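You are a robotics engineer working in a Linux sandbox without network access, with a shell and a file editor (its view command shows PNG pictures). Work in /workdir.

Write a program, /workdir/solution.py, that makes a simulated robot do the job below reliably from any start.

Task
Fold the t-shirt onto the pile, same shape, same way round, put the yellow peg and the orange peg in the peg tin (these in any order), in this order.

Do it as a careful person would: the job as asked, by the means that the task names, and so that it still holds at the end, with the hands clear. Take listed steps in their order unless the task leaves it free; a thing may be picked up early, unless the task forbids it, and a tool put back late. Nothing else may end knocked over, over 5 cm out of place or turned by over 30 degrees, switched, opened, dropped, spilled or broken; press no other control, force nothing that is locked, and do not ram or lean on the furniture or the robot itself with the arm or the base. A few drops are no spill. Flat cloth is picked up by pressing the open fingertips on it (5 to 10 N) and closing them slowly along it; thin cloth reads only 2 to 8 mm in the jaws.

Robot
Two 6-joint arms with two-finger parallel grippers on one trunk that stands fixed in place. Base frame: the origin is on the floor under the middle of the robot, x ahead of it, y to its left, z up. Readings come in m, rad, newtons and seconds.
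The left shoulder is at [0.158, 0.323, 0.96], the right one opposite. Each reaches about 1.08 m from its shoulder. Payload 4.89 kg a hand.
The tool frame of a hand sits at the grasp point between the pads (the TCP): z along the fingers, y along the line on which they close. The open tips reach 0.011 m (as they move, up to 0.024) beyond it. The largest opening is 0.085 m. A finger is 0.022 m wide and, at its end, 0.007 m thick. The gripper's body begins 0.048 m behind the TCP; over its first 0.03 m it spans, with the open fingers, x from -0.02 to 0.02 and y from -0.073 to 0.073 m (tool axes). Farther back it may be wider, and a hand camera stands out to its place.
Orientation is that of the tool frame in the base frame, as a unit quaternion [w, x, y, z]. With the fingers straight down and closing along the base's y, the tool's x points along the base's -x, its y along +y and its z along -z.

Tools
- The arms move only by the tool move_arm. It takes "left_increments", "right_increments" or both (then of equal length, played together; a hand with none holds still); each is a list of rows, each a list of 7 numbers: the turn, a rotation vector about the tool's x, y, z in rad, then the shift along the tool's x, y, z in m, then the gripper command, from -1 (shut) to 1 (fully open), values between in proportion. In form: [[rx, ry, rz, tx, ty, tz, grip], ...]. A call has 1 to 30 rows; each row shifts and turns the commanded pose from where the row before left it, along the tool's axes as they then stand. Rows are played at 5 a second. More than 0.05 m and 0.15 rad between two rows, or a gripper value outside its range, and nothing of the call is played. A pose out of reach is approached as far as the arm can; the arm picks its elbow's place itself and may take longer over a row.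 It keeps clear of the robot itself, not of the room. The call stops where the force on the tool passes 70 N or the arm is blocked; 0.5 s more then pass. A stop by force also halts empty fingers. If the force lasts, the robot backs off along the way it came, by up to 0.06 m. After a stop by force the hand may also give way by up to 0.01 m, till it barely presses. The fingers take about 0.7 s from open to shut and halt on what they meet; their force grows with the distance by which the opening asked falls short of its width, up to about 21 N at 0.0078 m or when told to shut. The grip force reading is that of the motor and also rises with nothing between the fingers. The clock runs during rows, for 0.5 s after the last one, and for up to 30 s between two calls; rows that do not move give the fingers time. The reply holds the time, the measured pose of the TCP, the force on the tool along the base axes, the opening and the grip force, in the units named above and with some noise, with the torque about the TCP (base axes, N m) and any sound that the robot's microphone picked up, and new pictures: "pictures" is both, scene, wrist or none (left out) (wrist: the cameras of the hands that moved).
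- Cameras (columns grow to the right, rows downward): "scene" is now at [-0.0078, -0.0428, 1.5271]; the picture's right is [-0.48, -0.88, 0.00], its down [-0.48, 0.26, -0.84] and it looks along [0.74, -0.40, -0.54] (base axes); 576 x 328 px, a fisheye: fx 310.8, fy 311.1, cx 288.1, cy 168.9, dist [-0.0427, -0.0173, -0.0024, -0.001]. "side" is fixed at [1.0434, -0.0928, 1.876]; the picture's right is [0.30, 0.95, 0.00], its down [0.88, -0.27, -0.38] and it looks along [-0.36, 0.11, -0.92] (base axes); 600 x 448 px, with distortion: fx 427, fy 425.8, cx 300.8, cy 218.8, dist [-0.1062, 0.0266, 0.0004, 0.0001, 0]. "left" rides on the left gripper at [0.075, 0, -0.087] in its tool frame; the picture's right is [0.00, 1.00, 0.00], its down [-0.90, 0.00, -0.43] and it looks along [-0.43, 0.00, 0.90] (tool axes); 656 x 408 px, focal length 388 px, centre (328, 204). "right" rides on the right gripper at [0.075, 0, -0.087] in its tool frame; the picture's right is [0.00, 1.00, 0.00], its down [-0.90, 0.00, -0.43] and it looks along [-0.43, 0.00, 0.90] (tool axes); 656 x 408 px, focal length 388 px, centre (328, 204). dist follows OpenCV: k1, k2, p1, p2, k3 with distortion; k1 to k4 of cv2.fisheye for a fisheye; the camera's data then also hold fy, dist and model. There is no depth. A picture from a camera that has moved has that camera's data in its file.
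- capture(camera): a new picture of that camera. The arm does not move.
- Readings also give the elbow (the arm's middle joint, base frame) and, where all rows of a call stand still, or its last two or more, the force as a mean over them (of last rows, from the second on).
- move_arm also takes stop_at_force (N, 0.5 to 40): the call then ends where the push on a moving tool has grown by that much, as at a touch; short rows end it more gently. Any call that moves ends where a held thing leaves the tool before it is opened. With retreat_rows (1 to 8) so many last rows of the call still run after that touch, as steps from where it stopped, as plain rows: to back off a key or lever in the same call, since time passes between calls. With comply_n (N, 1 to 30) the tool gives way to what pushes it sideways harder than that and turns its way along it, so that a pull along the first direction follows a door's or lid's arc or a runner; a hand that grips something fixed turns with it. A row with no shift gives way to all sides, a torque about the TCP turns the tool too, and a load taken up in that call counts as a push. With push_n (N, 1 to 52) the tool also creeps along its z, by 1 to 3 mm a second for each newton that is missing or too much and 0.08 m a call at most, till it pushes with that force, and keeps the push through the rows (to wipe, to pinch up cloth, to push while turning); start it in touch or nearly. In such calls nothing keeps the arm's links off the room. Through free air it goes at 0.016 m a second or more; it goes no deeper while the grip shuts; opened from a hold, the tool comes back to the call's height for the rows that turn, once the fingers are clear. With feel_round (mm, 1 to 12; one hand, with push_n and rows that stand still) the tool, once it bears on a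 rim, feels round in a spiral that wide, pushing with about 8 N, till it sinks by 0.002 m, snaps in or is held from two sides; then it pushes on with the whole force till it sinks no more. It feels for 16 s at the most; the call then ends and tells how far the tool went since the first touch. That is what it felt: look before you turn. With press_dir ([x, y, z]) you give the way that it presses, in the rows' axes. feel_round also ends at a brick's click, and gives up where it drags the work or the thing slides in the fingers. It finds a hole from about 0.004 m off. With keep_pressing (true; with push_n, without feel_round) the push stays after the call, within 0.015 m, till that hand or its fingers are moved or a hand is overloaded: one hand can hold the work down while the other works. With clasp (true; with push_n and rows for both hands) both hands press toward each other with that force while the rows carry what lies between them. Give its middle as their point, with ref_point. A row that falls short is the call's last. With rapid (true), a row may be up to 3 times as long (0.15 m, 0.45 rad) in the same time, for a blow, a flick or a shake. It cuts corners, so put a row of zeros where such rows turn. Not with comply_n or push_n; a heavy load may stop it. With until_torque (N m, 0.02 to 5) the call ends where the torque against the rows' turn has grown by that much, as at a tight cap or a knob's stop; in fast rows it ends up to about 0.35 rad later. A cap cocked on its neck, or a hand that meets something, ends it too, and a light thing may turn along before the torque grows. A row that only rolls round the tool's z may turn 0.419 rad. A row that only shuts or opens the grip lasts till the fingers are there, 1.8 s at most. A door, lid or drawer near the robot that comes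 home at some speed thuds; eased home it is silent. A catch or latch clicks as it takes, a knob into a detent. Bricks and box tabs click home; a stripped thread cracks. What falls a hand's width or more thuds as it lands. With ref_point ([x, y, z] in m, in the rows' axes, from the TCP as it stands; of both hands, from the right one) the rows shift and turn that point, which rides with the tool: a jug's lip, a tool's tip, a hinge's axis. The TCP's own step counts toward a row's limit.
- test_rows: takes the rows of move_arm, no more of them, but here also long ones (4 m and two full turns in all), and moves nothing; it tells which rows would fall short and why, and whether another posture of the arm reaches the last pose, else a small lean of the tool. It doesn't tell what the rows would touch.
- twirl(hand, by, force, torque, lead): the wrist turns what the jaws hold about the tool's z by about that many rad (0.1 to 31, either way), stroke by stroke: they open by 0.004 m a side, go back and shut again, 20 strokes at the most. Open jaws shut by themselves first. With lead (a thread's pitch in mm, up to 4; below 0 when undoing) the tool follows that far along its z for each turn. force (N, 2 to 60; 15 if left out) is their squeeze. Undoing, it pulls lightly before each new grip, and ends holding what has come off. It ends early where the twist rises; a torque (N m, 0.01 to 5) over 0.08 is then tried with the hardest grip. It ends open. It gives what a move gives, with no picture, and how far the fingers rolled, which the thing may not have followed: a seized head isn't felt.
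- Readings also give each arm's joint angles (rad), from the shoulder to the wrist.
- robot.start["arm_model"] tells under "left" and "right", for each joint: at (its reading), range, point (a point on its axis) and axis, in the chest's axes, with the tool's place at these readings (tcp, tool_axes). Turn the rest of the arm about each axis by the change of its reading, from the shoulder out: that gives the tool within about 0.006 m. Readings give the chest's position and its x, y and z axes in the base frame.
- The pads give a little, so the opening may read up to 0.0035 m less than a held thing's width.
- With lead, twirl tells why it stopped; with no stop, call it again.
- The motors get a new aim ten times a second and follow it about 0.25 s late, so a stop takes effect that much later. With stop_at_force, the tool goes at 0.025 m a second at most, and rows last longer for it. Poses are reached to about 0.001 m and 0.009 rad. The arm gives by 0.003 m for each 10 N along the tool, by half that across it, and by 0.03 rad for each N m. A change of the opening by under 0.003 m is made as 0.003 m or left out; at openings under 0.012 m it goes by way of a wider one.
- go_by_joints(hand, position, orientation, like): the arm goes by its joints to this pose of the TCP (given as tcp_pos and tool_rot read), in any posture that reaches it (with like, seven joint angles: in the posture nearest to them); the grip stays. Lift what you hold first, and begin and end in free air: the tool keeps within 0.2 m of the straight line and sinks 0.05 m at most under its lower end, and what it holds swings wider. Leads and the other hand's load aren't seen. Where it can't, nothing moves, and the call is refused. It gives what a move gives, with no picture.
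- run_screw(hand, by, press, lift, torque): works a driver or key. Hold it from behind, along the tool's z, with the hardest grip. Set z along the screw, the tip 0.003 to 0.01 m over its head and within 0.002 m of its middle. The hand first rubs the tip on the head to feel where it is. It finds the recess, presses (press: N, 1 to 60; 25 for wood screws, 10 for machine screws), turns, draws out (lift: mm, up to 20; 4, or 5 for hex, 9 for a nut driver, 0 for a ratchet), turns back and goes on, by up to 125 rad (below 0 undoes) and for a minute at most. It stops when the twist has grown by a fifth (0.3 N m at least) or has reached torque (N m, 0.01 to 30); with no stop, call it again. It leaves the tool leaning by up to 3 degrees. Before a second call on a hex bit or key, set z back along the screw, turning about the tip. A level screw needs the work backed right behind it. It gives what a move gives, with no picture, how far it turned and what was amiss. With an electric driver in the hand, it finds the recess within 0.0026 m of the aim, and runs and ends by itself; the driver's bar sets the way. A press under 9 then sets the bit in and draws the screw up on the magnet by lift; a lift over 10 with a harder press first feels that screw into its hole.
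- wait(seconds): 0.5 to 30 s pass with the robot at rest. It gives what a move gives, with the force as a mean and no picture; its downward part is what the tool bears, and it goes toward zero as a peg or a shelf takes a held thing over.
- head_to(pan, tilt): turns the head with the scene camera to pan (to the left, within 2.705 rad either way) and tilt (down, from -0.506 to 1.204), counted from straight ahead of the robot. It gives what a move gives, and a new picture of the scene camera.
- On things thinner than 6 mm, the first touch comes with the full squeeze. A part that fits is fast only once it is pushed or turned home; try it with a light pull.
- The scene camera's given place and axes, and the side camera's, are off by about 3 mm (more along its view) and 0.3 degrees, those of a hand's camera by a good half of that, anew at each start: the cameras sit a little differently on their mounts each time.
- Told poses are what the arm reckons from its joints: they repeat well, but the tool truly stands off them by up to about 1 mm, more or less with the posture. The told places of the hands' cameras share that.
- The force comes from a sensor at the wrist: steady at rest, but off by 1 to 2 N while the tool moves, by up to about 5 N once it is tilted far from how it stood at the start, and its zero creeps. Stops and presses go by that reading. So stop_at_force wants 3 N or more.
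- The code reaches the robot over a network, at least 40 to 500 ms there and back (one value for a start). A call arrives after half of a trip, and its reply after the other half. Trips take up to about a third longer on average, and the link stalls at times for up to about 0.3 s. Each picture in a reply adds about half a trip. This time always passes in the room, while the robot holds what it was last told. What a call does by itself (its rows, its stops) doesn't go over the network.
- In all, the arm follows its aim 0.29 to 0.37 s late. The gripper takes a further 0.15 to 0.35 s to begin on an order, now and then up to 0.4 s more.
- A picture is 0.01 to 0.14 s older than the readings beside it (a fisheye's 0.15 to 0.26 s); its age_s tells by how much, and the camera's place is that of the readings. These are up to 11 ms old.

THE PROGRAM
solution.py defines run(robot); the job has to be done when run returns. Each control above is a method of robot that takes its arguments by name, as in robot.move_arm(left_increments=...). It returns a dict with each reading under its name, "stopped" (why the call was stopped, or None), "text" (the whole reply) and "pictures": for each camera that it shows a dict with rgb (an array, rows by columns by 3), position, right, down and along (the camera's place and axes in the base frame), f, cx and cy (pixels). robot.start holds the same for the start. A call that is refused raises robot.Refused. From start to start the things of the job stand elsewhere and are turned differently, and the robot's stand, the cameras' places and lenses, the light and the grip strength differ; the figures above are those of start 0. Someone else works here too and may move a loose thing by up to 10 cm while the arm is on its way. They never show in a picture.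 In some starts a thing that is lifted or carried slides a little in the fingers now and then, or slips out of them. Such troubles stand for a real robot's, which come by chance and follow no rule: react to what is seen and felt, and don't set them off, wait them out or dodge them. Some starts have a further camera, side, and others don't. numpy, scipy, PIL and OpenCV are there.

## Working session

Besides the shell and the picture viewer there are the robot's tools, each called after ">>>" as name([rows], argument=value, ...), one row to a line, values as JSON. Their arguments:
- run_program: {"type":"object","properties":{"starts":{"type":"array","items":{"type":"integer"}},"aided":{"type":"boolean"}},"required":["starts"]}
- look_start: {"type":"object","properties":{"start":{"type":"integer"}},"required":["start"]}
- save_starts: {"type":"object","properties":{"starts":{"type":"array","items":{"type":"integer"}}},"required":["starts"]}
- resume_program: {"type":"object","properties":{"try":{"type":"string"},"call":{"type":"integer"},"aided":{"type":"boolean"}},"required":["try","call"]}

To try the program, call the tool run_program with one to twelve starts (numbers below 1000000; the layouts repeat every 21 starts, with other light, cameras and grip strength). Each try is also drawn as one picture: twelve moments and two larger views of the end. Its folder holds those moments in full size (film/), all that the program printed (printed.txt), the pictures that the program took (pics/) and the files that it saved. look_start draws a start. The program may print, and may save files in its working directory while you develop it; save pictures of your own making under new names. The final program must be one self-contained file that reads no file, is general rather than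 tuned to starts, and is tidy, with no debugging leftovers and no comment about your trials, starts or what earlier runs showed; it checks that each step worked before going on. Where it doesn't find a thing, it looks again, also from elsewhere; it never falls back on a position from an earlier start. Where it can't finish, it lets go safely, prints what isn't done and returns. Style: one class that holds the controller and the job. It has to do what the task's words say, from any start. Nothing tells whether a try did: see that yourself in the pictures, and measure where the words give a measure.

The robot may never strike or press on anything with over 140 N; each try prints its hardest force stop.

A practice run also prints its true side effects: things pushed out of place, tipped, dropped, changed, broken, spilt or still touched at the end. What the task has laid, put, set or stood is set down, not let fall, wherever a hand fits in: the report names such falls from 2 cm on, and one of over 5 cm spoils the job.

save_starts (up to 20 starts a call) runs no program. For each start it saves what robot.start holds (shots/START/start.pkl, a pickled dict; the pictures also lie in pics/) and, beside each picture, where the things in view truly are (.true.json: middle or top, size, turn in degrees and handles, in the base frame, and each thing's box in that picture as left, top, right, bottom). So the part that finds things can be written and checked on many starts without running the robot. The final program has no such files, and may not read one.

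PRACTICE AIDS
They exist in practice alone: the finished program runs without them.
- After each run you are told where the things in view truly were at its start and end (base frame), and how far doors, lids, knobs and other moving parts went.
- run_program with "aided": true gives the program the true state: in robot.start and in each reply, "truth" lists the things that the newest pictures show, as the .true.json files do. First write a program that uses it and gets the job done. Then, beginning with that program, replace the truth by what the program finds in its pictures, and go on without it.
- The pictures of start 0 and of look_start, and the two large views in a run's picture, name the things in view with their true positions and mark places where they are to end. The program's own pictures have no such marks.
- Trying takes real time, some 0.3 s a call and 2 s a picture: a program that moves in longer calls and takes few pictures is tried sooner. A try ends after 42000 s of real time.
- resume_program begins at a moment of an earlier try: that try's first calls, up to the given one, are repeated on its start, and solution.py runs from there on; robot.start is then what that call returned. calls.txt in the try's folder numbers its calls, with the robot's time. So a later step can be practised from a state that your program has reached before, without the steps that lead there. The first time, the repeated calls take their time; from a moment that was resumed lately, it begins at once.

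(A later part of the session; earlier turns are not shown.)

```bash
cd /workdir; sed -n 790,1135p src/main.py
```

```text
        """The area in which the right hand's camera shows the shirt elsewhere than on these places."""
        step = 0.003
        picture = self.call("capture", camera="right")["pictures"]["right"]
        grid, view = self.top_view(picture, points.mean(), 0.25, 0.01, step)
        cells = np.round((points - grid[0, 0]) / step)
        before = np.zeros(grid.shape, bool)
        before[tuple(np.clip(part, 0, len(grid) - 1).astype(int) for part in (cells.real, cells.imag))] = True
        changed = np.where(before, self.coloured(view, "wood"), self.coloured(view, "shirt"))
        return self.morph(changed & self.on_table(grid), cv2.MORPH_OPEN, 7).sum() * step ** 2

    def heap_grips(self):
        """Bring the hands over the two ends of the heap's longest span, and return their grips."""
        for _ in range(3):
            points = self.inspect("shirt")
            way = max(self.unit(np.arange(0, 180, 2) * DEG), key=lambda way: np.ptp((points / way).real))
            along = (points / way).real
            ends = {"left": along > along.max() - 0.031, "right": along < along.min() + 0.031}
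            grips = {hand: self.grip_pose(hand, points[ends[hand]].mean(), np.angle(way) + twist * DEG, 0.05, play=40)
                     for hand, twist in (("left", 160), ("right", 70))}
            if None in grips.values():
                raise RuntimeError("the shirt is out of reach")
            self.move(*self.travel({hand: self.raised(hand, pose, 0.1) for hand, pose in grips.items()}, 0.1),
                      {"rows": 1})
            if self.heap_mismatch(points) < 0.002:
                break
        return grips

    def spread_shirt(self):
        """Lift the heap by its ends, swing it out over the table and draw it down toward the edge."""
        spot, out = self.spread_spot, self.unit(self.spread_spot.yaw)

        def hang(ahead, height, slope=0.016, skew=0, stride=0.048):
            step = {"stride": stride}
            for hand, side in SIDE.items():
                at, yaw = spot.at + (ahead + 0.13j * side * self.unit(skew * DEG)) * out, spot.yaw - side * 70 * DEG
                step[hand] = self.in_reach(hand, Pose(at, height - side * slope, yaw, 40 * DEG * self.unit(yaw), 0.0))
            return step

        if not self.pinch(self.heap_grips()):
            return
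        if (self.carry_cloth({**{hand: self.raised(hand, self.aim[hand], 0.15) for hand in HANDS}, "stride": 0.08},
                             hang(0.1, 0.4, stride=0.08), hang(0.0, 0.46, stride=0.08), {"rows": 1})
                and self.carry_cloth(hang(0.28, 0.43, stride=0.14), hang(0.23, 0.26, stride=0.12),
                                     hang(0.09, 0.1, 0.008, 6, 0.07), hang(0.02, 0.022, 0, 11))):
            self.let_go({hand: 0.05j * side * out for hand, side in SIDE.items()}, 0.04)
            self.places["shirt"], self.hem_way = spot.at + 0.15 * out, spot.yaw

    def see_spread_shirt(self):
        """A grid of places on the table, and those that the shirt and its print cover; None if it is a heap."""
        at = complex(0.15, self.places["shirt"].imag - 0.02)
        picture = self.look_at(self.nearer_hand(at), at, 0.42, way=0.0)
        grid, view = self.top_view(picture, at, 0.33, 0.004, 0.0015)
        cloth = self.patches(self.morph(self.coloured(view, "shirt") & (grid.real > -0.04), cv2.MORPH_CLOSE, 7))
        if not cloth or cloth[0].sum() * 0.0015 ** 2 < 0.045:
            return None
        return grid, cloth[0], self.print_in(view, cloth[0])

    def print_in(self, view, cloth):
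        """The disc in the middle of the shirt's print."""
        mask = self.morph(self.coloured(view, "print") & cloth, cv2.MORPH_OPEN, 7)
        return (self.patches(mask) + [mask])[0]

    def hem_grips(self):
        """Grips on the corners of the hem. A shirt that is still a heap is spread out first."""
        for _ in range(3):
            spread = self.see_spread_shirt()
            if spread:
                inner = spread[0][self.morph(spread[1], cv2.MORPH_ERODE, 33)]
                grips = {}
                for hand, side in SIDE.items():
                    beyond = np.maximum(abs(inner - self.shoulder(hand)) - LEANED_REACH, 0)
                    corner = inner[np.argmax((inner / self.unit(self.hem_way + side * 42 * DEG)).real - 10 * beyond)]
                    grips[hand] = self.grip_pose(hand, corner, self.hem_way, PINCH_WIDTH, play=45)
                if None in grips.values():
                    raise RuntimeError("the shirt's hem is out of reach")
                if ((grips["left"].at - grips["right"].at) / self.unit(self.hem_way)).imag > 0.14:
                    return grips
            self.spread_shirt()
        raise RuntimeError("the shirt would not spread out")

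    def straighten_shirt(self):
        """Hang the shirt by its hem, so that its chest unrolls, and draw it back up over the table's edge."""
        grips = self.hem_grips()
        if not self.pinch(grips, taut=True):
            return False
        span = self.aim["left"].at - self.aim["right"].at
        start = self.aim["right"].at + span / 2 - 0.02 * self.unit(self.hem_way)

        def hang(middle, height, line=1j, stride=0.048):
            poses = {hand: Pose(middle + side * (abs(span) / 2 + 0.004) * line, height,
                                grips[hand].yaw + np.angle(line / span), 0j, 0.0) for hand, side in SIDE.items()}
            return {**{hand: self.in_reach(hand, pose) for hand, pose in poses.items()}, "stride": stride}

        def at(depth):
            return complex(depth, self.shirt_line)

        far = next((depth for depth in np.arange(0.27, 0.22, -0.005)
                    if all(abs(hang(at(depth), 0.02)[hand].lean) < 52 * DEG for hand in HANDS)), 0.22)
        if not (self.carry_cloth(hang(start, 0.08, span / abs(span)), hang(at(0.1), 0.33, stride=0.07),
                                 hang(at(-0.05), 0.46, stride=0.06), {"rows": 2})
                and self.carry_cloth(hang(at(-0.05), 0.27, stride=0.06), hang(at(0.06), 0.16),
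                                     hang(at(far - 0.06), 0.04), hang(at(far), 0.012))):
            return False
        self.let_go({hand: 0.02j * side for hand, side in SIDE.items()})
        self.places["shirt"], self.hem_way = at(0.15), 0.0
        return True

    def far_edge(self, points, centre):
        """The far edge of the cloth on these places: its point on this line, and the way square out of it."""
        lateral = centre + np.arange(-0.08, 0.081, 0.01)
        edge = np.array([points.real[abs(points.imag - line) < 0.002].max(initial=0) for line in lateral])
        pairs = np.triu_indices(len(lateral), 5)
        slope = np.median(np.subtract.outer(edge, edge)[pairs] / np.subtract.outer(lateral, lateral)[pairs])
        return complex(np.median(edge - slope * (lateral - centre)), centre), self.unit(-np.arctan(slope))

    def waist(self):
        """The ends of the line on which the shirt is to be halved; None unless it lies spread out and face up."""
        spread = self.see_spread_shirt()
        if not spread:
            return None
        grid, cloth, disc = spread
        points = grid[cloth]
        hem, down = self.far_edge(points, np.median(points.imag[points.real > 0.12]))
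        middle = hem - HEM_HALF * down
        local = (points - middle) / down
        ends = {}
        for hand, side in SIDE.items():
            half = min((side * local.imag)[abs(local.real - ahead) < 0.003].max(initial=0) + 0.15 * ahead
                       for ahead in np.arange(0, 0.061, 0.01))
            ends[hand] = middle + 1j * side * (half - 0.022) * down
        if disc.sum() >= 60:
            unrolled = abs((hem - grid[disc].mean()) / down - PRINT_FROM_HEM) < 0.04
        else:
            unrolled = hem.real < PRINT_FROM_HEM - 0.02
        return ends if unrolled and abs(ends["left"] - ends["right"]) > 0.2 else None

    def halve_shirt(self):
        """Lift the shirt by its waist and draw it onto the table again, the hem half under the chest."""
        ends = self.waist()
        if not ends:
            return False
        span, middle = ends["left"] - ends["right"], (ends["left"] + ends["right"]) / 2
        if not self.pinch({hand: Pose(at, 0.0, self.wrap(np.angle(-span), -np.pi / 2), 0j, PINCH_WIDTH)
                           for hand, at in ends.items()}):
            return False
        line = self.halving_line

        def hold(centre, height, way=1j):
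            return {hand: self.in_reach(hand, Pose(centre + side * (abs(span) / 2 + 0.001) * way, height,
                                                   np.angle(way) - np.pi, 0j, 0.0)) for hand, side in SIDE.items()}

        def at(depth, height):
            return hold(complex(depth, line), height)

        self.safe_poses = at(WAIST_DEPTH + 0.05, 0.014)
        if not (self.carry_cloth(hold(middle, 0.11, span / abs(span)), at(0.01, 0.24), at(-0.06, 0.26), {"rows": 1})
                and self.carry_cloth(at(-0.06, 0.19), at(-0.005, 0.14), at(0.065, 0.075), at(0.12, 0.028),
                                     at(WAIST_DEPTH, 0.014))):
            return False
        self.let_go({hand: 0.025 for hand in HANDS})
        self.places["shirt"] = complex(0.07, line)
        return True

    def middle_line(self):
        """The halved shirt's middle line: where it meets the waist, and its way to the collar."""
        at = self.places["shirt"]
        grid, view = self.top_view(self.look_at("left", at, 0.33, way=-np.pi / 2), at, 0.27, 0.012, 0.0015)
        cloth = self.patches(self.morph(self.coloured(view, "shirt"), cv2.MORPH_CLOSE, 7))
        disc = self.print_in(view, cloth[0]) if cloth else np.zeros(1)
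        if disc.sum() < 60:
            raise RuntimeError("the halved shirt does not lie face up")
        middle = grid[disc].mean()
        waist, down = self.far_edge(grid[cloth[0]], middle.imag)
        return Place(waist + 1j * ((middle - waist) / down).imag * down, np.pi + np.angle(down))

    def edge_grip(self, line, depth, height, width):
        """The right hand's pose, nearly level and reaching in along a line over the table's edge, that has
        the lower fingertip at this depth and height."""
        outward = self.unit(line.yaw)

        def pose(depth, height, width, swing):
            depth += width / 2 * np.cos(CLAMP_LEAN) - 0.011 * abs(np.sin(line.yaw + swing))
            return Pose(line.at + (depth - line.at.real) / outward.real * outward,
                        height + width / 2 * np.sin(CLAMP_LEAN),
                        line.yaw - 1.5 * np.pi + swing, -CLAMP_LEAN * outward * self.unit(swing), width)

        swing = max(np.arange(0, 25, 3) * DEG,
                    key=lambda swing: min(self.spare_reach("right", pose(0.0, -0.06, FULL_OPENING, swing)), 0.01))
        return pose(depth, height, width, swing)

    def clamp_open_end(self, line):
        """Scoop up all four layers of the halved shirt where they hang over the edge, and clamp them."""
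        def at(depth, height, width=FULL_OPENING, rows=1):
            return {"right": self.edge_grip(line, depth, height, width), "rows": rows}

        self.move(*self.travel({"right": at(-0.08, -0.057)["right"]}, 0.14), {"rows": 1})
        face = -0.004
        for tries_left in (4, 3, 2, 1, 0):
            self.move(at(-0.03, -0.057), at(face, -0.057, rows=2), {"rows": 1})
            if self.feel(at(face, 0.01), 6):
                face -= 0.002
            else:
                self.move(at(face + 0.006, 0.012, 0.0, 6), {"rows": 3})
                if (3.1 if tries_left > 1 else 1) * LAYER < self.opening("right") < 10 * LAYER:
                    return True
                self.move(at(face, 0.01, rows=5), {"rows": 1}, at(-0.075, 0.0))
                face += 0.003
            self.move(at(-0.075, -0.057), {"rows": 1})
        self.release()
        return False

    def fold_onto_pile(self):
        """Lift the halved shirt by one fold line and lay it on the pile to and fro, so that both sides go under."""
        waist, lies = self.middle_line()
        clamp = Place(waist - 1j * CLAMP_LINE * self.unit(lies), lies)
        pinch = Pose(waist + (0.02 - 1j * PINCH_LINE) * self.unit(lies), 0.0, lies - np.pi, 0j, PINCH_WIDTH)
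        if not (self.clamp_open_end(clamp) and self.pinch({"left": pinch})):
            return False
        start = self.aim["left"].at
        span = (self.aim["right"].at - start) / self.unit(lies) + 0.002
        yaw = self.wrap(self.pile.yaw, 1.5 * np.pi)

        def hold(at, height, way, part=1.0):
            collar = self.unit(way)
            return {"left": self.in_reach("left", Pose(at, height, way - np.pi, part * (15 + 15j) * DEG * collar, 0.0)),
                    "right": self.in_reach("right", Pose(at + span * collar, height, way - 1.5 * np.pi,
                                                         -CLAMP_LEAN * collar, 0.0))}

        way_down = [(self.pile.at + complex(WAIST_ON_PILE, across) * self.unit(yaw), self.pile_height + height,
                     yaw + turn * DEG) for across, height, turn in Z_FOLD]
        over, _, turned = way_down[0]
        lift = [hold(start + part * (over - start), height, lies + part * (turned - lies), part)
                for part, height in ((0.0, 0.12), (0.2, 0.27), (0.45, 0.36), (0.72, 0.37), (1.0, 0.37))]
        if not self.carry_cloth(*lift, {"rows": 2}):
            return False
        self.move(*(hold(*point) for point in way_down))
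        left, right = (self.aim[hand] for hand in HANDS)
        left, right = left._replace(width=PINCH_WIDTH), right._replace(width=0.02)
        drawn = right._replace(at=right.at + 0.06 * self.unit(yaw), height=right.height + 0.01)
        self.move({"left": left, "right": right, "rows": 2}, {"rows": 2},
                  {"left": self.raised("left", left, 0.15), "right": drawn})
        return True

    def packet_place(self):
        """The Place of the pile and the folded shirt together."""
        picture = self.look_at("right", self.pile.at, 0.33)
        grid, view = self.top_view(picture, self.pile.at, 0.25, self.pile_height + 0.005, 0.0015)
        cover = self.coloured(view, "shirt") | self.coloured(view, "pile") & self.on_table(grid, 0.02)
        patches = self.patches(self.morph(cover, cv2.MORPH_OPEN, 7))
        if not patches:
            raise RuntimeError("the pile is not where it was")
        return self.rectangle(grid[patches[0]])[0]

    def lies_neatly(self):
        """Whether the last picture shows the shirt face up, with its edges near those of the pile."""
        grid, view = self.top_view(self.picture, self.pile.at, 0.25, self.pile_height + 0.01, 0.0015)
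        cloth = self.patches(self.morph(self.coloured(view, "shirt"), cv2.MORPH_OPEN, 5))
        if not cloth or self.print_in(view, cloth[0]).sum() < 60:
            return False
        local = (grid[cloth[0]] - self.pile.at) / self.unit(self.pile.yaw)
        return all(abs((local / way).real.max() - abs((self.pile_size / way).real) / 2) < 0.03
                   for way in (1, 1j, -1, -1j))

    def bring_pile(self):
        self.see_pile(False)
        self.pile_home = self.pile
        self.slide_pile(self.pile_spot, False, self.halving_line - 0.2, 0.022)

    # ------------------------------------------------------------------ the job

    def measure_table(self):
        """Feel for the table's top at a bare place and for its edge, and set the table's frame by them."""
        spot = self.free_spot(self.places["pile"], 0.03, lambda at: np.min(
            [abs(at - place) - OUTLINES[name][2] - 0.03 for name, place in self.places.items()], axis=0) > 0)
        top = self.touch(self.nearer_hand(spot), spot, 0.0)
        line = Place(1j * (self.halving_line + CLAMP_LINE), np.pi)
        before, at_edge, beyond = (self.edge_grip(line, depth, top - 0.016, 0.0) for depth in (-0.035, 0.0, 0.025))
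        self.move(*self.travel(self.with_other_resting("right", before), 0.2), {"rows": 1})
        edge = self.feel({"right": beyond}, 4) * ((self.aim["right"].at - at_edge.at).real + 0.001)
        self.move({"right": before}, {"right": before._replace(height=0.15)})
        top *= abs(top) > 0.002
        self.origin, self.table_z = self.origin + edge * self.inward, self.table_z + top
        self.places = {name: at - edge for name, at in self.places.items()}
        self.aim = {hand: pose._replace(at=pose.at - edge, height=pose.height - top) for hand, pose in self.aim.items()}

    def fold_shirt(self):
        self.survey()
        self.plan_work()
        self.measure_table()
        self.measure_pile()
        self.make_room()
        self.spread_shirt()
        if not any(self.straighten_shirt() and self.halve_shirt() for _ in range(3)):
            raise RuntimeError("the shirt would not lie straight")
        self.bring_pile()
        if not any(self.fold_onto_pile() for _ in range(3)):
            raise RuntimeError("the fingers kept no hold of the halved shirt")
        at, yaw = self.packet_place()
        self.packet_offset = Place((at - self.pile.at) / self.unit(self.pile.yaw),
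                                   self.wrap(yaw - self.pile.yaw, 0, np.pi / 2))
        if not self.lies_neatly():
            print("Not done: the t-shirt is on the pile, but does not look neatly folded.")

    def return_pile(self):
        if self.pile_home:
            self.slide_pile(self.pile_home, self.packet_offset is not None, self.halving_line, 0.018)

    def return_tin(self):
        if self.tin_home:
            self.slide_tin(self.tin_home)

    def stand_back(self):
        """Set down what a hand may still hold, and draw both hands away."""
        for hand in HANDS:
            if self.aim[hand].width == 0:
                if self.holds_cloth(hand) and self.on_table(self.aim[hand].at):
                    self.feel({hand: self.aim[hand]._replace(height=0.005)}, 4)
                self.let_go({hand: -0.05 * self.aim[hand].lean})
        self.rest()

    def attempt(self, step, what):
        try:
            step()
        except (RuntimeError, self.robot.Refused) as trouble:
            print(f"Not done: {what}, as {trouble}.")
            self.stand_back()
            return False
        return True

    def do_job(self):
        folded = self.attempt(self.fold_shirt, "folding the t-shirt onto the pile")
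        self.attempt(self.return_pile, "putting the pile back")
        self.attempt(self.return_tin, "putting the tin back")
        if folded:
            self.attempt(self.put_pegs_in_tin, "putting the pegs in the tin")
        else:
            print("Not done: putting the pegs in the tin, which comes after the folding.")
        self.rest()


def run(robot):
    LaundryRobot(robot).do_job()
```

```bash
cd /workdir; cat dev/log.py dev/r5.py dev/build.sh dev/w5.py; ls dev runs | head -300 | tr '\n' ' '
```

```text
import time as _time, sys as _sys, traceback as _tb
np.set_printoptions(precision=3, suppress=True, linewidth=200)
class Dev(LaundryRobot):
    truth = {}
    def __init__(s, robot):
        s.t0 = _time.time(); s.n = 0; super().__init__(robot); s.note(robot.start)
    def log(s, *a): print(f"[{s.n} {s.readings['time_s']:.1f}|{_time.time()-s.t0:.0f}]", *a, flush=True)
    def note(s, r):
        for t in r.get('truth') or []: s.truth[t['name']] = t
    def true(s, name):
        key = {'tin': 'peg tin', 'shirt': 'sky', 'pile': 'red'}.get(name, name)
        for k, t in s.truth.items():
            if key in k and 'goal' not in k:
                return f"true {s.to_table(t.get('centre', t.get('top'))):.3f} {t.get('yaw', 0) - np.angle(s.inward) / DEG:.0f}" + (
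                    ' corners ' + ' '.join(f'{s.to_table(c):.3f}' for c in t['own_corners']) + f" neck {s.to_table(t['neck']):.3f} top {t.get('top_z')}" if 'own_corners' in t else '')
        return ''
    def call(s, control, **k):
        r = super().call(control, **k); s.n += 1; s.note(r)
        f = _sys._getframe(1); names = []
        while f and len(names) < 3:
            if f.f_code.co_name not in ('move', 'call', '<lambda>', '<genexpr>'): names.append(f.f_code.co_name)
            f = f.f_back
        hs = [h for h in HANDS if h + '_increments' in k]
        s.log(control, '<'.join(names), len(k[hs[0] + '_increments']) if hs else k.get('camera', ''), 'R' if k.get('rapid') else '',
              *[f"{h[0]}: {s.measured_pose(h, s.aim[h].width, 0).at:.3f} z{s.measured_pose(h, s.aim[h].width, 0).height:.3f} F{s.force(h)} o{s.opening(h)}" for h in hs],
              *(['PICS', *r['pictures']] if control == 'move_arm' and r.get('pictures') else []))
        for l in r['text'].split('\n'):
            if not l.startswith(('time_s', 'left_', 'right_', 'chest', 'head pan', 'left joints', 'right joints', 'taken')): print('   !', l[:250])
        return r
    def snap(s, *cams):
        for c in cams:
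            try: s.call('capture', camera=c)
            except s.robot.Refused: pass
    def survey(s):
        super().survey(); s.log('>> table', s.origin, np.angle(s.inward) / DEG, np.array(s.table_ends))
        for n, p in s.places.items(): s.log('>> survey', n, f'{p:.3f}', s.true(n))
    def peg_place(s, name):
        p = super().peg_place(name); s.log('>>', name, f'{p.at:.3f} {p.yaw/DEG:.0f}', s.true(name)); return p
    def tin_place(s):
        p, size = super().tin_place(); s.log('>> tin', f'{p.at:.3f} {p.yaw/DEG:.0f} size {size:.3f}', s.true('tin')); return p, size
    def lies_in_tin(s, *a):
        x = super().lies_in_tin(*a); s.log('>> in tin', a[0], x, s.true(a[0])); return x
    def measure_pile(s):
        super().measure_pile(); s.log('>> pile', f'{s.pile.at:.3f} {s.pile.yaw/DEG:.1f} size {s.pile_size:.3f} h {s.pile_height:.4f}', s.true('pile'))
    def see_pile(s, loaded):
        super().see_pile(loaded); s.log('>> see pile', f'{s.pile.at:.3f} {s.pile.yaw/DEG:.1f}', s.true('pile'))
    def push_pile(s, goal):
        d = s.push_contact(Place(*map(np.array, s.pile)), Place(*map(np.array, goal)))
        s.log(f'>> push {s.pile.at:.3f} {s.pile.yaw/DEG:.0f} -> {goal.at:.3f} {goal.yaw/DEG:.0f} diff {d[2]:.2f} dir {np.angle(d[0])/DEG:.0f}'); super().push_pile(goal)
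    def move_peg(s, n, p, g, *a, **k):
        x = super().move_peg(n, p, g, *a, **k); s.log(f'>> moved {n} {p.at:.3f} -> {g[0]:.3f}', x); return x
    def key(s): return KEY[min(KEY, key=lambda k: np.linalg.norm(np.subtract(k, s.robot.start['left_tcp_pos'])))]
class Try(Dev):
    film=False
    def call(s,control,**k):
        if s.film and control=='move_arm' and 'pictures' not in k: k['pictures']=s.film
        r=super().call(control,**k)
        if r.get('stopped') and not k.get('stop_at_force'): s.log('>> STOPPED',r['stopped'])
        return r
    def move(s,*a,**k):
        x=super().move(*a,**k)
        if not x and not k.get('stop_at_force'): s.log('>> MOVE FELL SHORT',_sys._getframe(1).f_code.co_name)
        return x
    def rel(s):
        t=next((t for k,t in s.truth.items() if 'sky' in k and 'goal' not in k),None)
        if not t: return ''
        f=lambda p:f"({((s.to_table(p)-s.pile.at)/s.unit(s.pile.yaw))*1000:.0f} z{(p[2]-0.74)*1000:.0f})"
        return 'own '+' '.join(map(f,t['own_corners']))+' neck '+f(t['neck'])+' out '+' '.join(map(f,t['corners']))+f" top {t['top_z']-0.74:.3f}"
    def carry_cloth(s,*a):
        s.film='scene'; x=super().carry_cloth(*a); s.film=False; return x
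    def release(s): s.log('>> RELEASE'); s.snap('left','right'); super().release()
    def lies_neatly(s): x=super().lies_neatly(); s.log('>> neat',x); return x
    def look_at(s,*a,**k):
        f=s.film; s.film=False; p=super().look_at(*a,**k); s.film=f; return p
    def measure_table(s): o=s.origin; super().measure_table(); s.log(f'>> edge shift {(s.origin-o)/s.inward:.4f} z {s.table_z:.4f}'); s.log('>> table', s.origin, np.angle(s.inward) / DEG)
    def heap_mismatch(s,*a): x=super().heap_mismatch(*a); s.log(f'>> mismatch {x:.5f}'); return x
    def spread_shirt(s):
        s.log('>> spots',s.pile_spot,s.shirt_line,s.spread_spot); x=super().spread_shirt(); s.log('>> spread',s.true('shirt')); return x
    def see_spread_shirt(s):
        x=super().see_spread_shirt(); s.log('>> area',x and (x[1].sum()*0.0015**2,x[2].sum())); return x
    def straighten_shirt(s): x=super().straighten_shirt(); s.log('>> straight',x,s.true('shirt')); return x
    def waist(s):
        x=super().waist(); s.log('>> waist',x and (np.array([*x.values()]),abs(x['left']-x['right'])),s.true('shirt')); return x
    def halve_shirt(s): x=super().halve_shirt(); s.log('>> halved',x); return x
    def middle_line(s):
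        x=super().middle_line(); s.log('>> fold line',x and f'{x.at:.3f} {x.yaw/DEG:.1f}',s.true('shirt'),'z',[round(c[2]-0.74,3) for k,t in s.truth.items() if 'sky' in k and 'own_corners' in t for c in t['own_corners']+[t['neck']]]); return x
    def clamp_open_end(s,l):
        x=super().clamp_open_end(l); s.log('>> clamp',s.opening('right')); return x
    def side_look(s,at,h,way,lean):
        p=s.in_reach('right',Pose(at,h,way,lean,FULL_OPENING)); s.move(*s.travel(s.with_other_resting('right',p),0.2),{'rows':1}); s.call('capture',camera='right')
    def side_looks(s):
        c=s.unit(s.pile.yaw)
        if s.key()%21!=9: s.side_look(s.pile.at+0.22*c,0.08,np.pi/2,-55*DEG*c)
    def fold_onto_pile(s):
        x=super().fold_onto_pile(); s.film=False
        if not x: return x
        s.log(f'>> final pile {s.pile.at:.4f} {s.pile.yaw:.4f} {s.origin:.4f} {s.inward:.4f}')
        return x
    def packet_place(s):
        p=super().packet_place(); s.log(f'>> packet {p.at:.3f} {p.yaw/DEG:.0f}',s.rel(),'| red',s.true('pile'),'white',s.true('white')); return p
VAR={}
def run(robot):
    try:
        t=Try(robot); v=VAR.get(t.key(),{}); globals().update(v); print('>> var',t.key(),v); t.do_job()
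    except Exception: print(_tb.format_exc())
    print(' '*3000)
#!/bin/bash
cd /workdir; python - <<'P' > /tmp/key.py
import pickle
print('KEY=',{tuple(pickle.load(open(f'shots/{n}/start.pkl','rb'))['left_tcp_pos']):n for n in range(60)})
P
cat src/main.py dev/log.py /tmp/key.py dev/$1 > solution.py; python -c "import solution; print(len(solution.KEY))"
"""purely kinematic dry run of the shirt steps, with arm clearance"""
import faulthandler; faulthandler.dump_traceback_later(200, exit=True)
import sys; sys.path[:0]=['/workdir/dev','/workdir']
from world import *; import solution as S, arms, copy
kw=eval('dict('+sys.argv[1]+')'); O=kw.get
S.__dict__.update({k:v for k,v in kw.items() if k.isupper()})
DEG=S.DEG
if O('n')==9:
    r=World(1,O('pa',-25)); e=0.6; r.pile[:2]=e+0.194,-0.346; r.heap=e+0.162+0.016j; r.ends=(-0.6,0.8)
    r.o={'tin':[e+0.073+0.323j,-1.52],'yellow':[e+0.352+0.51j,1.1],'orange':[e+0.19+0.209j,0.97]}
    r.d=copy.deepcopy(r.d); r.d['arm_model']['left']['point'][0]=[e-0.852,0.341,0]; r.d['arm_model']['right']['point'][0]=[e-0.262,-0.257,0]
else:
    r=World(O('n',3),O('pa',0))
    if O('pd'): r.pile[0]=r.edge0+O('pd')
class T(S.Try):
    def move(s,*steps,**o):
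        cur=dict(s.aim); worst=(9,); name=sys._getframe(1).f_code.co_name+'<'+sys._getframe(2).f_code.co_name
        for st in steps:
            nxt={h:st.get(h,cur[h]) for h in HANDS}
            for t in (0.33,0.67,1):
                P={h:S.Pose(*(a+(b-a)*t for a,b in zip(cur[h],nxt[h]))) for h in HANDS}; c=arms.clearance(s,P); worst=min(worst,c+tuple(f'{p.at:.2f} z{p.height:.2f}' for p in P.values()))
                for h,p in P.items():
                    sp=s.spare_reach(h,p); q=arms.chain(s,h,p)[1]; qq=p.yaw-s.heading(h,p.at)
                    if sp<0.0 or sp>0.6 or t==1 and h in st and (abs(qq)>2.6 or abs(p.lean)>72*DEG or O('all') and s.stage in O('all')): print(f'  ? {name} {h} at {p.at:.2f} z{p.height:.2f} spare {sp:.3f} yaw-head {qq/DEG:.0f} q6 {q/DEG:.0f} lean {p.lean/DEG:.0f}')
            cur=nxt
        if worst[0]<0.03: print(f'  ? {name} clearance {worst[0]:.3f}',worst[1:])
        return super().move(*steps,**o)
    stage='-'
    def true(s,n): return ''
    def rel(s): return ''
    def snap(s,*a): pass
    def key(s): return O('n',3)
    def opening(s,h): return 0.005 if s.stage in 'AHMY' else super().opening(h)
    def measure_table(s): s.origin=complex(r.edge0); s.inward=1+0j; s.read_aims()
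    def spread_shirt(s): s.stage='A'; s.log('>> spots',s.pile_spot,s.halving_line,s.shirt_line,s.spread_spot); S.LaundryRobot.spread_shirt(s); r.heap=None
    def hem_grips(s): s.stage='H'; return {h:s.grip_pose(h,s.spread_spot.at+complex(0.26+0.04*g,0.11*g-0.04)*s.unit(s.hem_way),s.hem_way,S.PINCH_WIDTH,play=45) for h,g in S.SIDE.items()}
    def waist(s): s.stage='M'; return {h:complex(0.03 if O('n')==9 else 0.08,s.shirt_line+0.122*g) for h,g in S.SIDE.items()}
    def middle_line(s): s.stage='Y'; s.look_at('left',s.places['shirt'],0.33,way=-np.pi/2); return S.Place(complex(0.18,s.halving_line),np.pi)
    def packet_place(s): s.stage='-'; s.look_at('right',s.pile.at,0.33); return S.Place(complex(*r.pile[:2])-s.origin,r.pile[2])
    def put_pegs_in_tin(s): pass
    def lies_neatly(s): return True
    def feel(s,st,f):
        if s.stage=='Y': s.move(st); return False
        s.move(st,stop_at_force=f); return bool(s.readings['stopped'])
T(r).do_job()
dev: arms.py build.sh cam.py cloth.py d1.py e1.py e2.py e3.py e4.py e5.py endu.py endv.py fake.py grid.py h.py jit.py k1.py kvar.py lib.py log.py many.sh p1.py peg1.py pv.py r1.py r2.py r3.py r4.py r5.py sheet.py simrobot.py stage.py t1.py t2.py t3.py t4.py t5.py top.py vtest.py vtest2.py w1.py w2.py w3.py w4.py w5.py world.py y1.py  runs: 003_start0 004_start10 004_start12 004_start14 005_start10 006_start10 006_start12 006_start14 006_start24 006_start3 006_start31 007_start14 008_start0 008_start13 008_start14 008_start17 008_start19 008_start3 008_start8 008_start9 009_start0 009_start1 009_start11 009_start13 009_start14 009_start16 009_start19 009_start20 009_start3 009_start4 009_start8 009_start9 010_start21 010_start22 010_start23 010_start25 010_start26 010_start27 010_start28 010_start29 010_start34 010_start35 010_start37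 010_start39 011_start13 011_start15 011_start18 011_start2 011_start32 011_start33 011_start34 011_start36 011_start38 011_start5 011_start6 011_start7 012_start13 012_start15 012_start18 012_start2 012_start32 012_start33 012_start35 012_start37 012_start38 012_start5 012_start6 012_start7 013_start0 013_start10 013_start13 013_start15 013_start19 013_start20 013_start3 013_start35 013_start37 013_start6 013_start7 013_start9 015_start41 015_start42 015_start43 015_start46 015_start47 015_start48 015_start49 015_start51 015_start55 015_start56 015_start57 015_start59 016_start60 016_start61 016_start65 016_start66 016_start71 016_start72 016_start73 016_start74 016_start75 016_start76 016_start79 016_start93 
```

```bash
cd /workdir; for n in 72 93; do echo == $n; grep -v "stops so far" runs/016_start$n/printed.txt | grep -E ">>|straighten|halve|Not done" | cut -c1-260 | head -50; done
```

```text
== 72
>> var 9 {}
[9 15.5|46] >> table (0.423408968598838-0.4249887049557569j) -45.10668596132506 [-0.55  0.76]
[9 15.5|46] >> survey shirt 0.174+0.027j 
[9 15.5|46] >> survey pile 0.196-0.335j 
[9 15.5|46] >> survey tin 0.066+0.326j 
[9 15.5|46] >> survey yellow peg 0.355+0.522j 
[9 15.5|46] >> survey orange peg 0.192+0.215j 
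[14 31.0|86] >> edge shift -0.0008-0.0000j z 0.7400
[14 31.0|86] >> table (0.42286485307671434-0.4244425593418393j) -45.10668596132506
[18 39.8|113] >> pile 0.198-0.335j -24.2 size 0.219+0.182j h 0.0362 
[20 42.8|128] >> tin 0.072+0.330j 93 size 0.142+0.091j 
[22 45.1|135] >> yellow peg 0.349+0.518j 64 
[27 58.9|180] >> moved yellow peg 0.349+0.518j -> 0.440+0.160j True
[29 60.9|186] >> orange peg 0.191+0.216j 57 
[34 73.8|228] >> moved orange peg 0.191+0.216j -> 0.440+0.060j True
[36 76.0|237] >> tin 0.072+0.329j 93 size 0.142+0.091j 
[38 77.8|243] >> tin 0.072+0.329j 93 size 0.142+0.091j 
[45 92.2|297] >> tin 0.471+0.290j 90 size 0.140+0.093j 
[45 92.2|297] >> spots Place(at=(0.12907682265510909+0.004999999999984461j), yaw=np.float64(-0.8882558972263304)) 0.2889366736159665 Place(at=(0.1400592448119149+0.0474552170436994j), yaw=np.float64(1.3089969389957472))
[49 97.9|316] >> mismatch 0.00000
[54 119.2|1271] >> spread 
[56 122.2|1282] >> area (np.float64(0.09544275), np.int64(302))
[57 125.5|1293] move_arm pinch<straighten_shirt<straighten_shirt 8 R l: 0.149+0.361j z0.056 F[ 0.5 -3.8 -0.1] o0.0355 r: 0.359+0.231j z0.050 F[0.3 0.9 1.4] o0.0348
[58 129.9|1406] move_arm pinch<straighten_shirt<straighten_shirt 16  l: 0.161+0.354j z0.024 F[-0.1 -3.9 -0.3] o0.0032 r: 0.344+0.242j z0.018 F[-0.2  0.8 -0.2] o0.004
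[59 133.8|1540] move_arm carry_cloth<carry_cloth<straighten_shirt 15 R l: -0.048+0.402j z0.460 F[ 0.2 -0.8 -1.5] o0.0029 r: -0.050+0.178j z0.460 F[0.1 0.5 0. ] o0.004 PICS scene
[60 138.1|1689] move_arm carry_cloth<carry_cloth<straighten_shirt 16  l: 0.220+0.399j z0.013 F[ 2.5 -4.7 -1.7] o0.0029 r: 0.220+0.177j z0.012 F[-0.2  0.9  0.2] o0.004 PICS scene
[61 140.2|1781] move_arm let_go<straighten_shirt<straighten_shirt 5  l: 0.220+0.419j z0.085 F[ 1.9 -5.  -3.1] o0.0348 r: 0.220+0.156j z0.085 F[0.4 0.5 0.2] o0.0348
[61 140.2|1781] >> straight True 
[63 143.2|1873] >> area None
[63 143.2|1873] >> waist None 
[63 143.2|1873] >> halved False
[65 145.0|1880] >> area None
[65 145.0|1880] >> spots Place(at=(0.12907682265510909+0.004999999999984461j), yaw=np.float64(-0.8882558972263304)) 0.2889366736159665 Place(at=(0.1400592448119149+0.0474552170436994j), yaw=np.float64(1.3089969389957472))
Not done: folding the t-shirt onto the pile, as the shirt is nowhere to be seen.
[82 168.4|1952] >> tin 0.472+0.290j 90 size 0.140+0.092j 
[89 182.6|1994] >> tin 0.075+0.330j 93 size 0.142+0.091j 
Not done: putting the pegs in the tin, which comes after the folding.
== 93
>> var 30 {}
[9 16.8|44] >> table (0.4336919983115045-0.42686396666080706j) -44.54539948306154 [-0.56  0.75]
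[9 16.8|44] >> survey shirt 0.166+0.021j 
[9 16.8|44] >> survey pile 0.182-0.343j 
[9 16.8|44] >> survey tin 0.062+0.321j 
[9 16.8|44] >> survey yellow peg 0.353+0.512j 
[9 16.8|44] >> survey orange peg 0.186+0.208j 
[14 31.5|80] >> edge shift -0.0049+0.0000j z 0.7400
[14 31.5|80] >> table (0.4302334289154512-0.42345984886034305j) -44.54539948306154
[18 40.0|106] >> pile 0.188-0.343j -25.0 size 0.220+0.184j h 0.0368 
[20 42.9|120] >> tin 0.070+0.322j 93 size 0.143+0.092j 
[22 45.3|128] >> yellow peg 0.349+0.508j 63 
[27 59.4|169] >> moved yellow peg 0.349+0.508j -> 0.440+0.150j True
[29 61.4|177] >> orange peg 0.187+0.208j 56 
[34 74.3|220] >> moved orange peg 0.187+0.208j -> 0.440+0.050j True
[36 76.5|229] >> tin 0.070+0.322j 93 size 0.143+0.092j 
[38 78.5|235] >> tin 0.070+0.322j 93 size 0.143+0.092j 
[45 92.9|288] >> tin 0.472+0.279j 90 size 0.142+0.093j 
[45 92.9|288] >> spots Place(at=(0.12880970948566614+0.04499999999998472j), yaw=np.float64(-0.8980521943189526)) 0.2914202872817426 Place(at=(0.1400592448119149+0.049938830709475496j), yaw=np.float64(1.3089969389957472))
[49 98.9|307] >> mismatch 0.00000
[54 119.0|1099] >> spread 
[56 122.1|1111] >> area (np.float64(0.0982575), np.int64(0))
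[57 125.5|1119] move_arm pinch<straighten_shirt<straighten_shirt 8 R l: 0.137+0.367j z0.055 F[-0.4  1.1  0.8] o0.0356 r: 0.347+0.235j z0.049 F[ 0.   0.1 -0.1] o0.0348
[58 129.0|1207] move_arm pinch<straighten_shirt<straighten_shirt 16  l: 0.148+0.358j z0.006 F[-0.9  1.8  3.7] o0.0039 r: 0.332+0.246j z0.003 F[-1.5 -0.3  7.2] o0.0052
[59 133.0|1331] move_arm carry_cloth<carry_cloth<straighten_shirt 15 R l: -0.051+0.402j z0.457 F[-1.   0.6 -0.1] o0.0039 r: -0.051+0.180j z0.457 F[ 0.1  0.1 -0.9] o0.0047 PICS scene
[60 137.4|1467] move_arm carry_cloth<carry_cloth<straighten_shirt 16  l: 0.221+0.404j z0.013 F[-3.3  2.4  2.5] o0.0039 r: 0.220+0.180j z0.012 F[ 0.3  0.3 -0.5] o0.0047 PICS scene
[61 139.6|1536] move_arm let_go<straighten_shirt<straighten_shirt 5  l: 0.221+0.424j z0.086 F[-2.4  2.   2.4] o0.0348 r: 0.220+0.160j z0.085 F[0.2 0.7 0. ] o0.0348
[61 139.6|1536] >> straight True 
[63 142.6|1561] >> area (np.float64(0.08307225), np.int64(0))
[63 142.6|1561] >> waist (array([0.036+0.428j, 0.028+0.164j]), np.float64(0.26381151596971314)) 
[64 145.8|1569] move_arm pinch<halve_shirt<halve_shirt 7 R l: 0.037+0.429j z0.052 F[-0.7  0.5  0. ] o0.0348 r: 0.027+0.163j z0.050 F[ 0.1 -0.1  0. ] o0.0351
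[65 151.9|1820] move_arm pinch<halve_shirt<halve_shirt 15  l: 0.036+0.428j z0.018 F[ 0.   1.1 -0.3] o0.0029 r: 0.028+0.164j z0.018 F[ 0.2  0.4 -0.4] o0.0036
[66 154.7|1925] move_arm carry_cloth<carry_cloth<halve_shirt 9  l: -0.061+0.553j z0.260 F[ 0.   0.8 -0.7] o0.0029 r: -0.060+0.288j z0.259 F[ 0.6  0.1 -0.7] o0.0036 PICS scene
[67 157.9|2016] move_arm carry_cloth<carry_cloth<halve_shirt 10  l: 0.168+0.554j z0.014 F[-1.7  1.6  0.9] o0.0029 r: 0.167+0.288j z0.015 F[-0.2  0.2 -0.1] o0.0036 PICS scene
[68 160.5|2075] move_arm let_go<halve_shirt<halve_shirt 5  l: 0.192+0.554j z0.088 F[-1.1  2.3  1.8] o0.0348 r: 0.192+0.288j z0.087 F[ 0.2  0.2 -0.7] o0.0356
[68 160.5|2075] >> halved True
[70 163.4|2083] >> see pile 0.189-0.343j -25.0 
[70 163.4|2083] >> push 0.189-0.343j -25 -> 0.279-0.215j -53 diff 0.29 dir 90
[74 172.1|2108] >> see pile 0.278-0.210j -49.9 
[74 172.1|2108] >> push 0.278-0.210j -50 -> 0.129+0.045j -51 diff 0.37 dir 180
[78 181.7|2137] >> see pile 0.123+0.040j -48.7 
[80 184.6|2145] >> fold line 0.181+0.424j 180.0  z []
[97 228.3|2684] >> clamp 0.0036
[103 251.6|3529] >> final pile 0.1226+0.0402j -0.8491 0.4302-0.4235j 0.7127-0.7015j
[105 254.4|3540] >> packet 0.124+0.039j 132  | red  white 
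[105 254.4|3540] >> neat True
[105 254.4|3541] >> push 0.123+0.040j -49 -> 0.276-0.134j -37 diff 0.24 dir 0
[109 263.9|3631] >> packet 0.283-0.125j 145  | red  white 
[109 263.9|3631] >> see pile 0.282-0.124j -35.5 
[109 263.9|3631] >> push 0.282-0.124j -35 -> 0.189-0.343j -25 diff 0.30 dir -90
```

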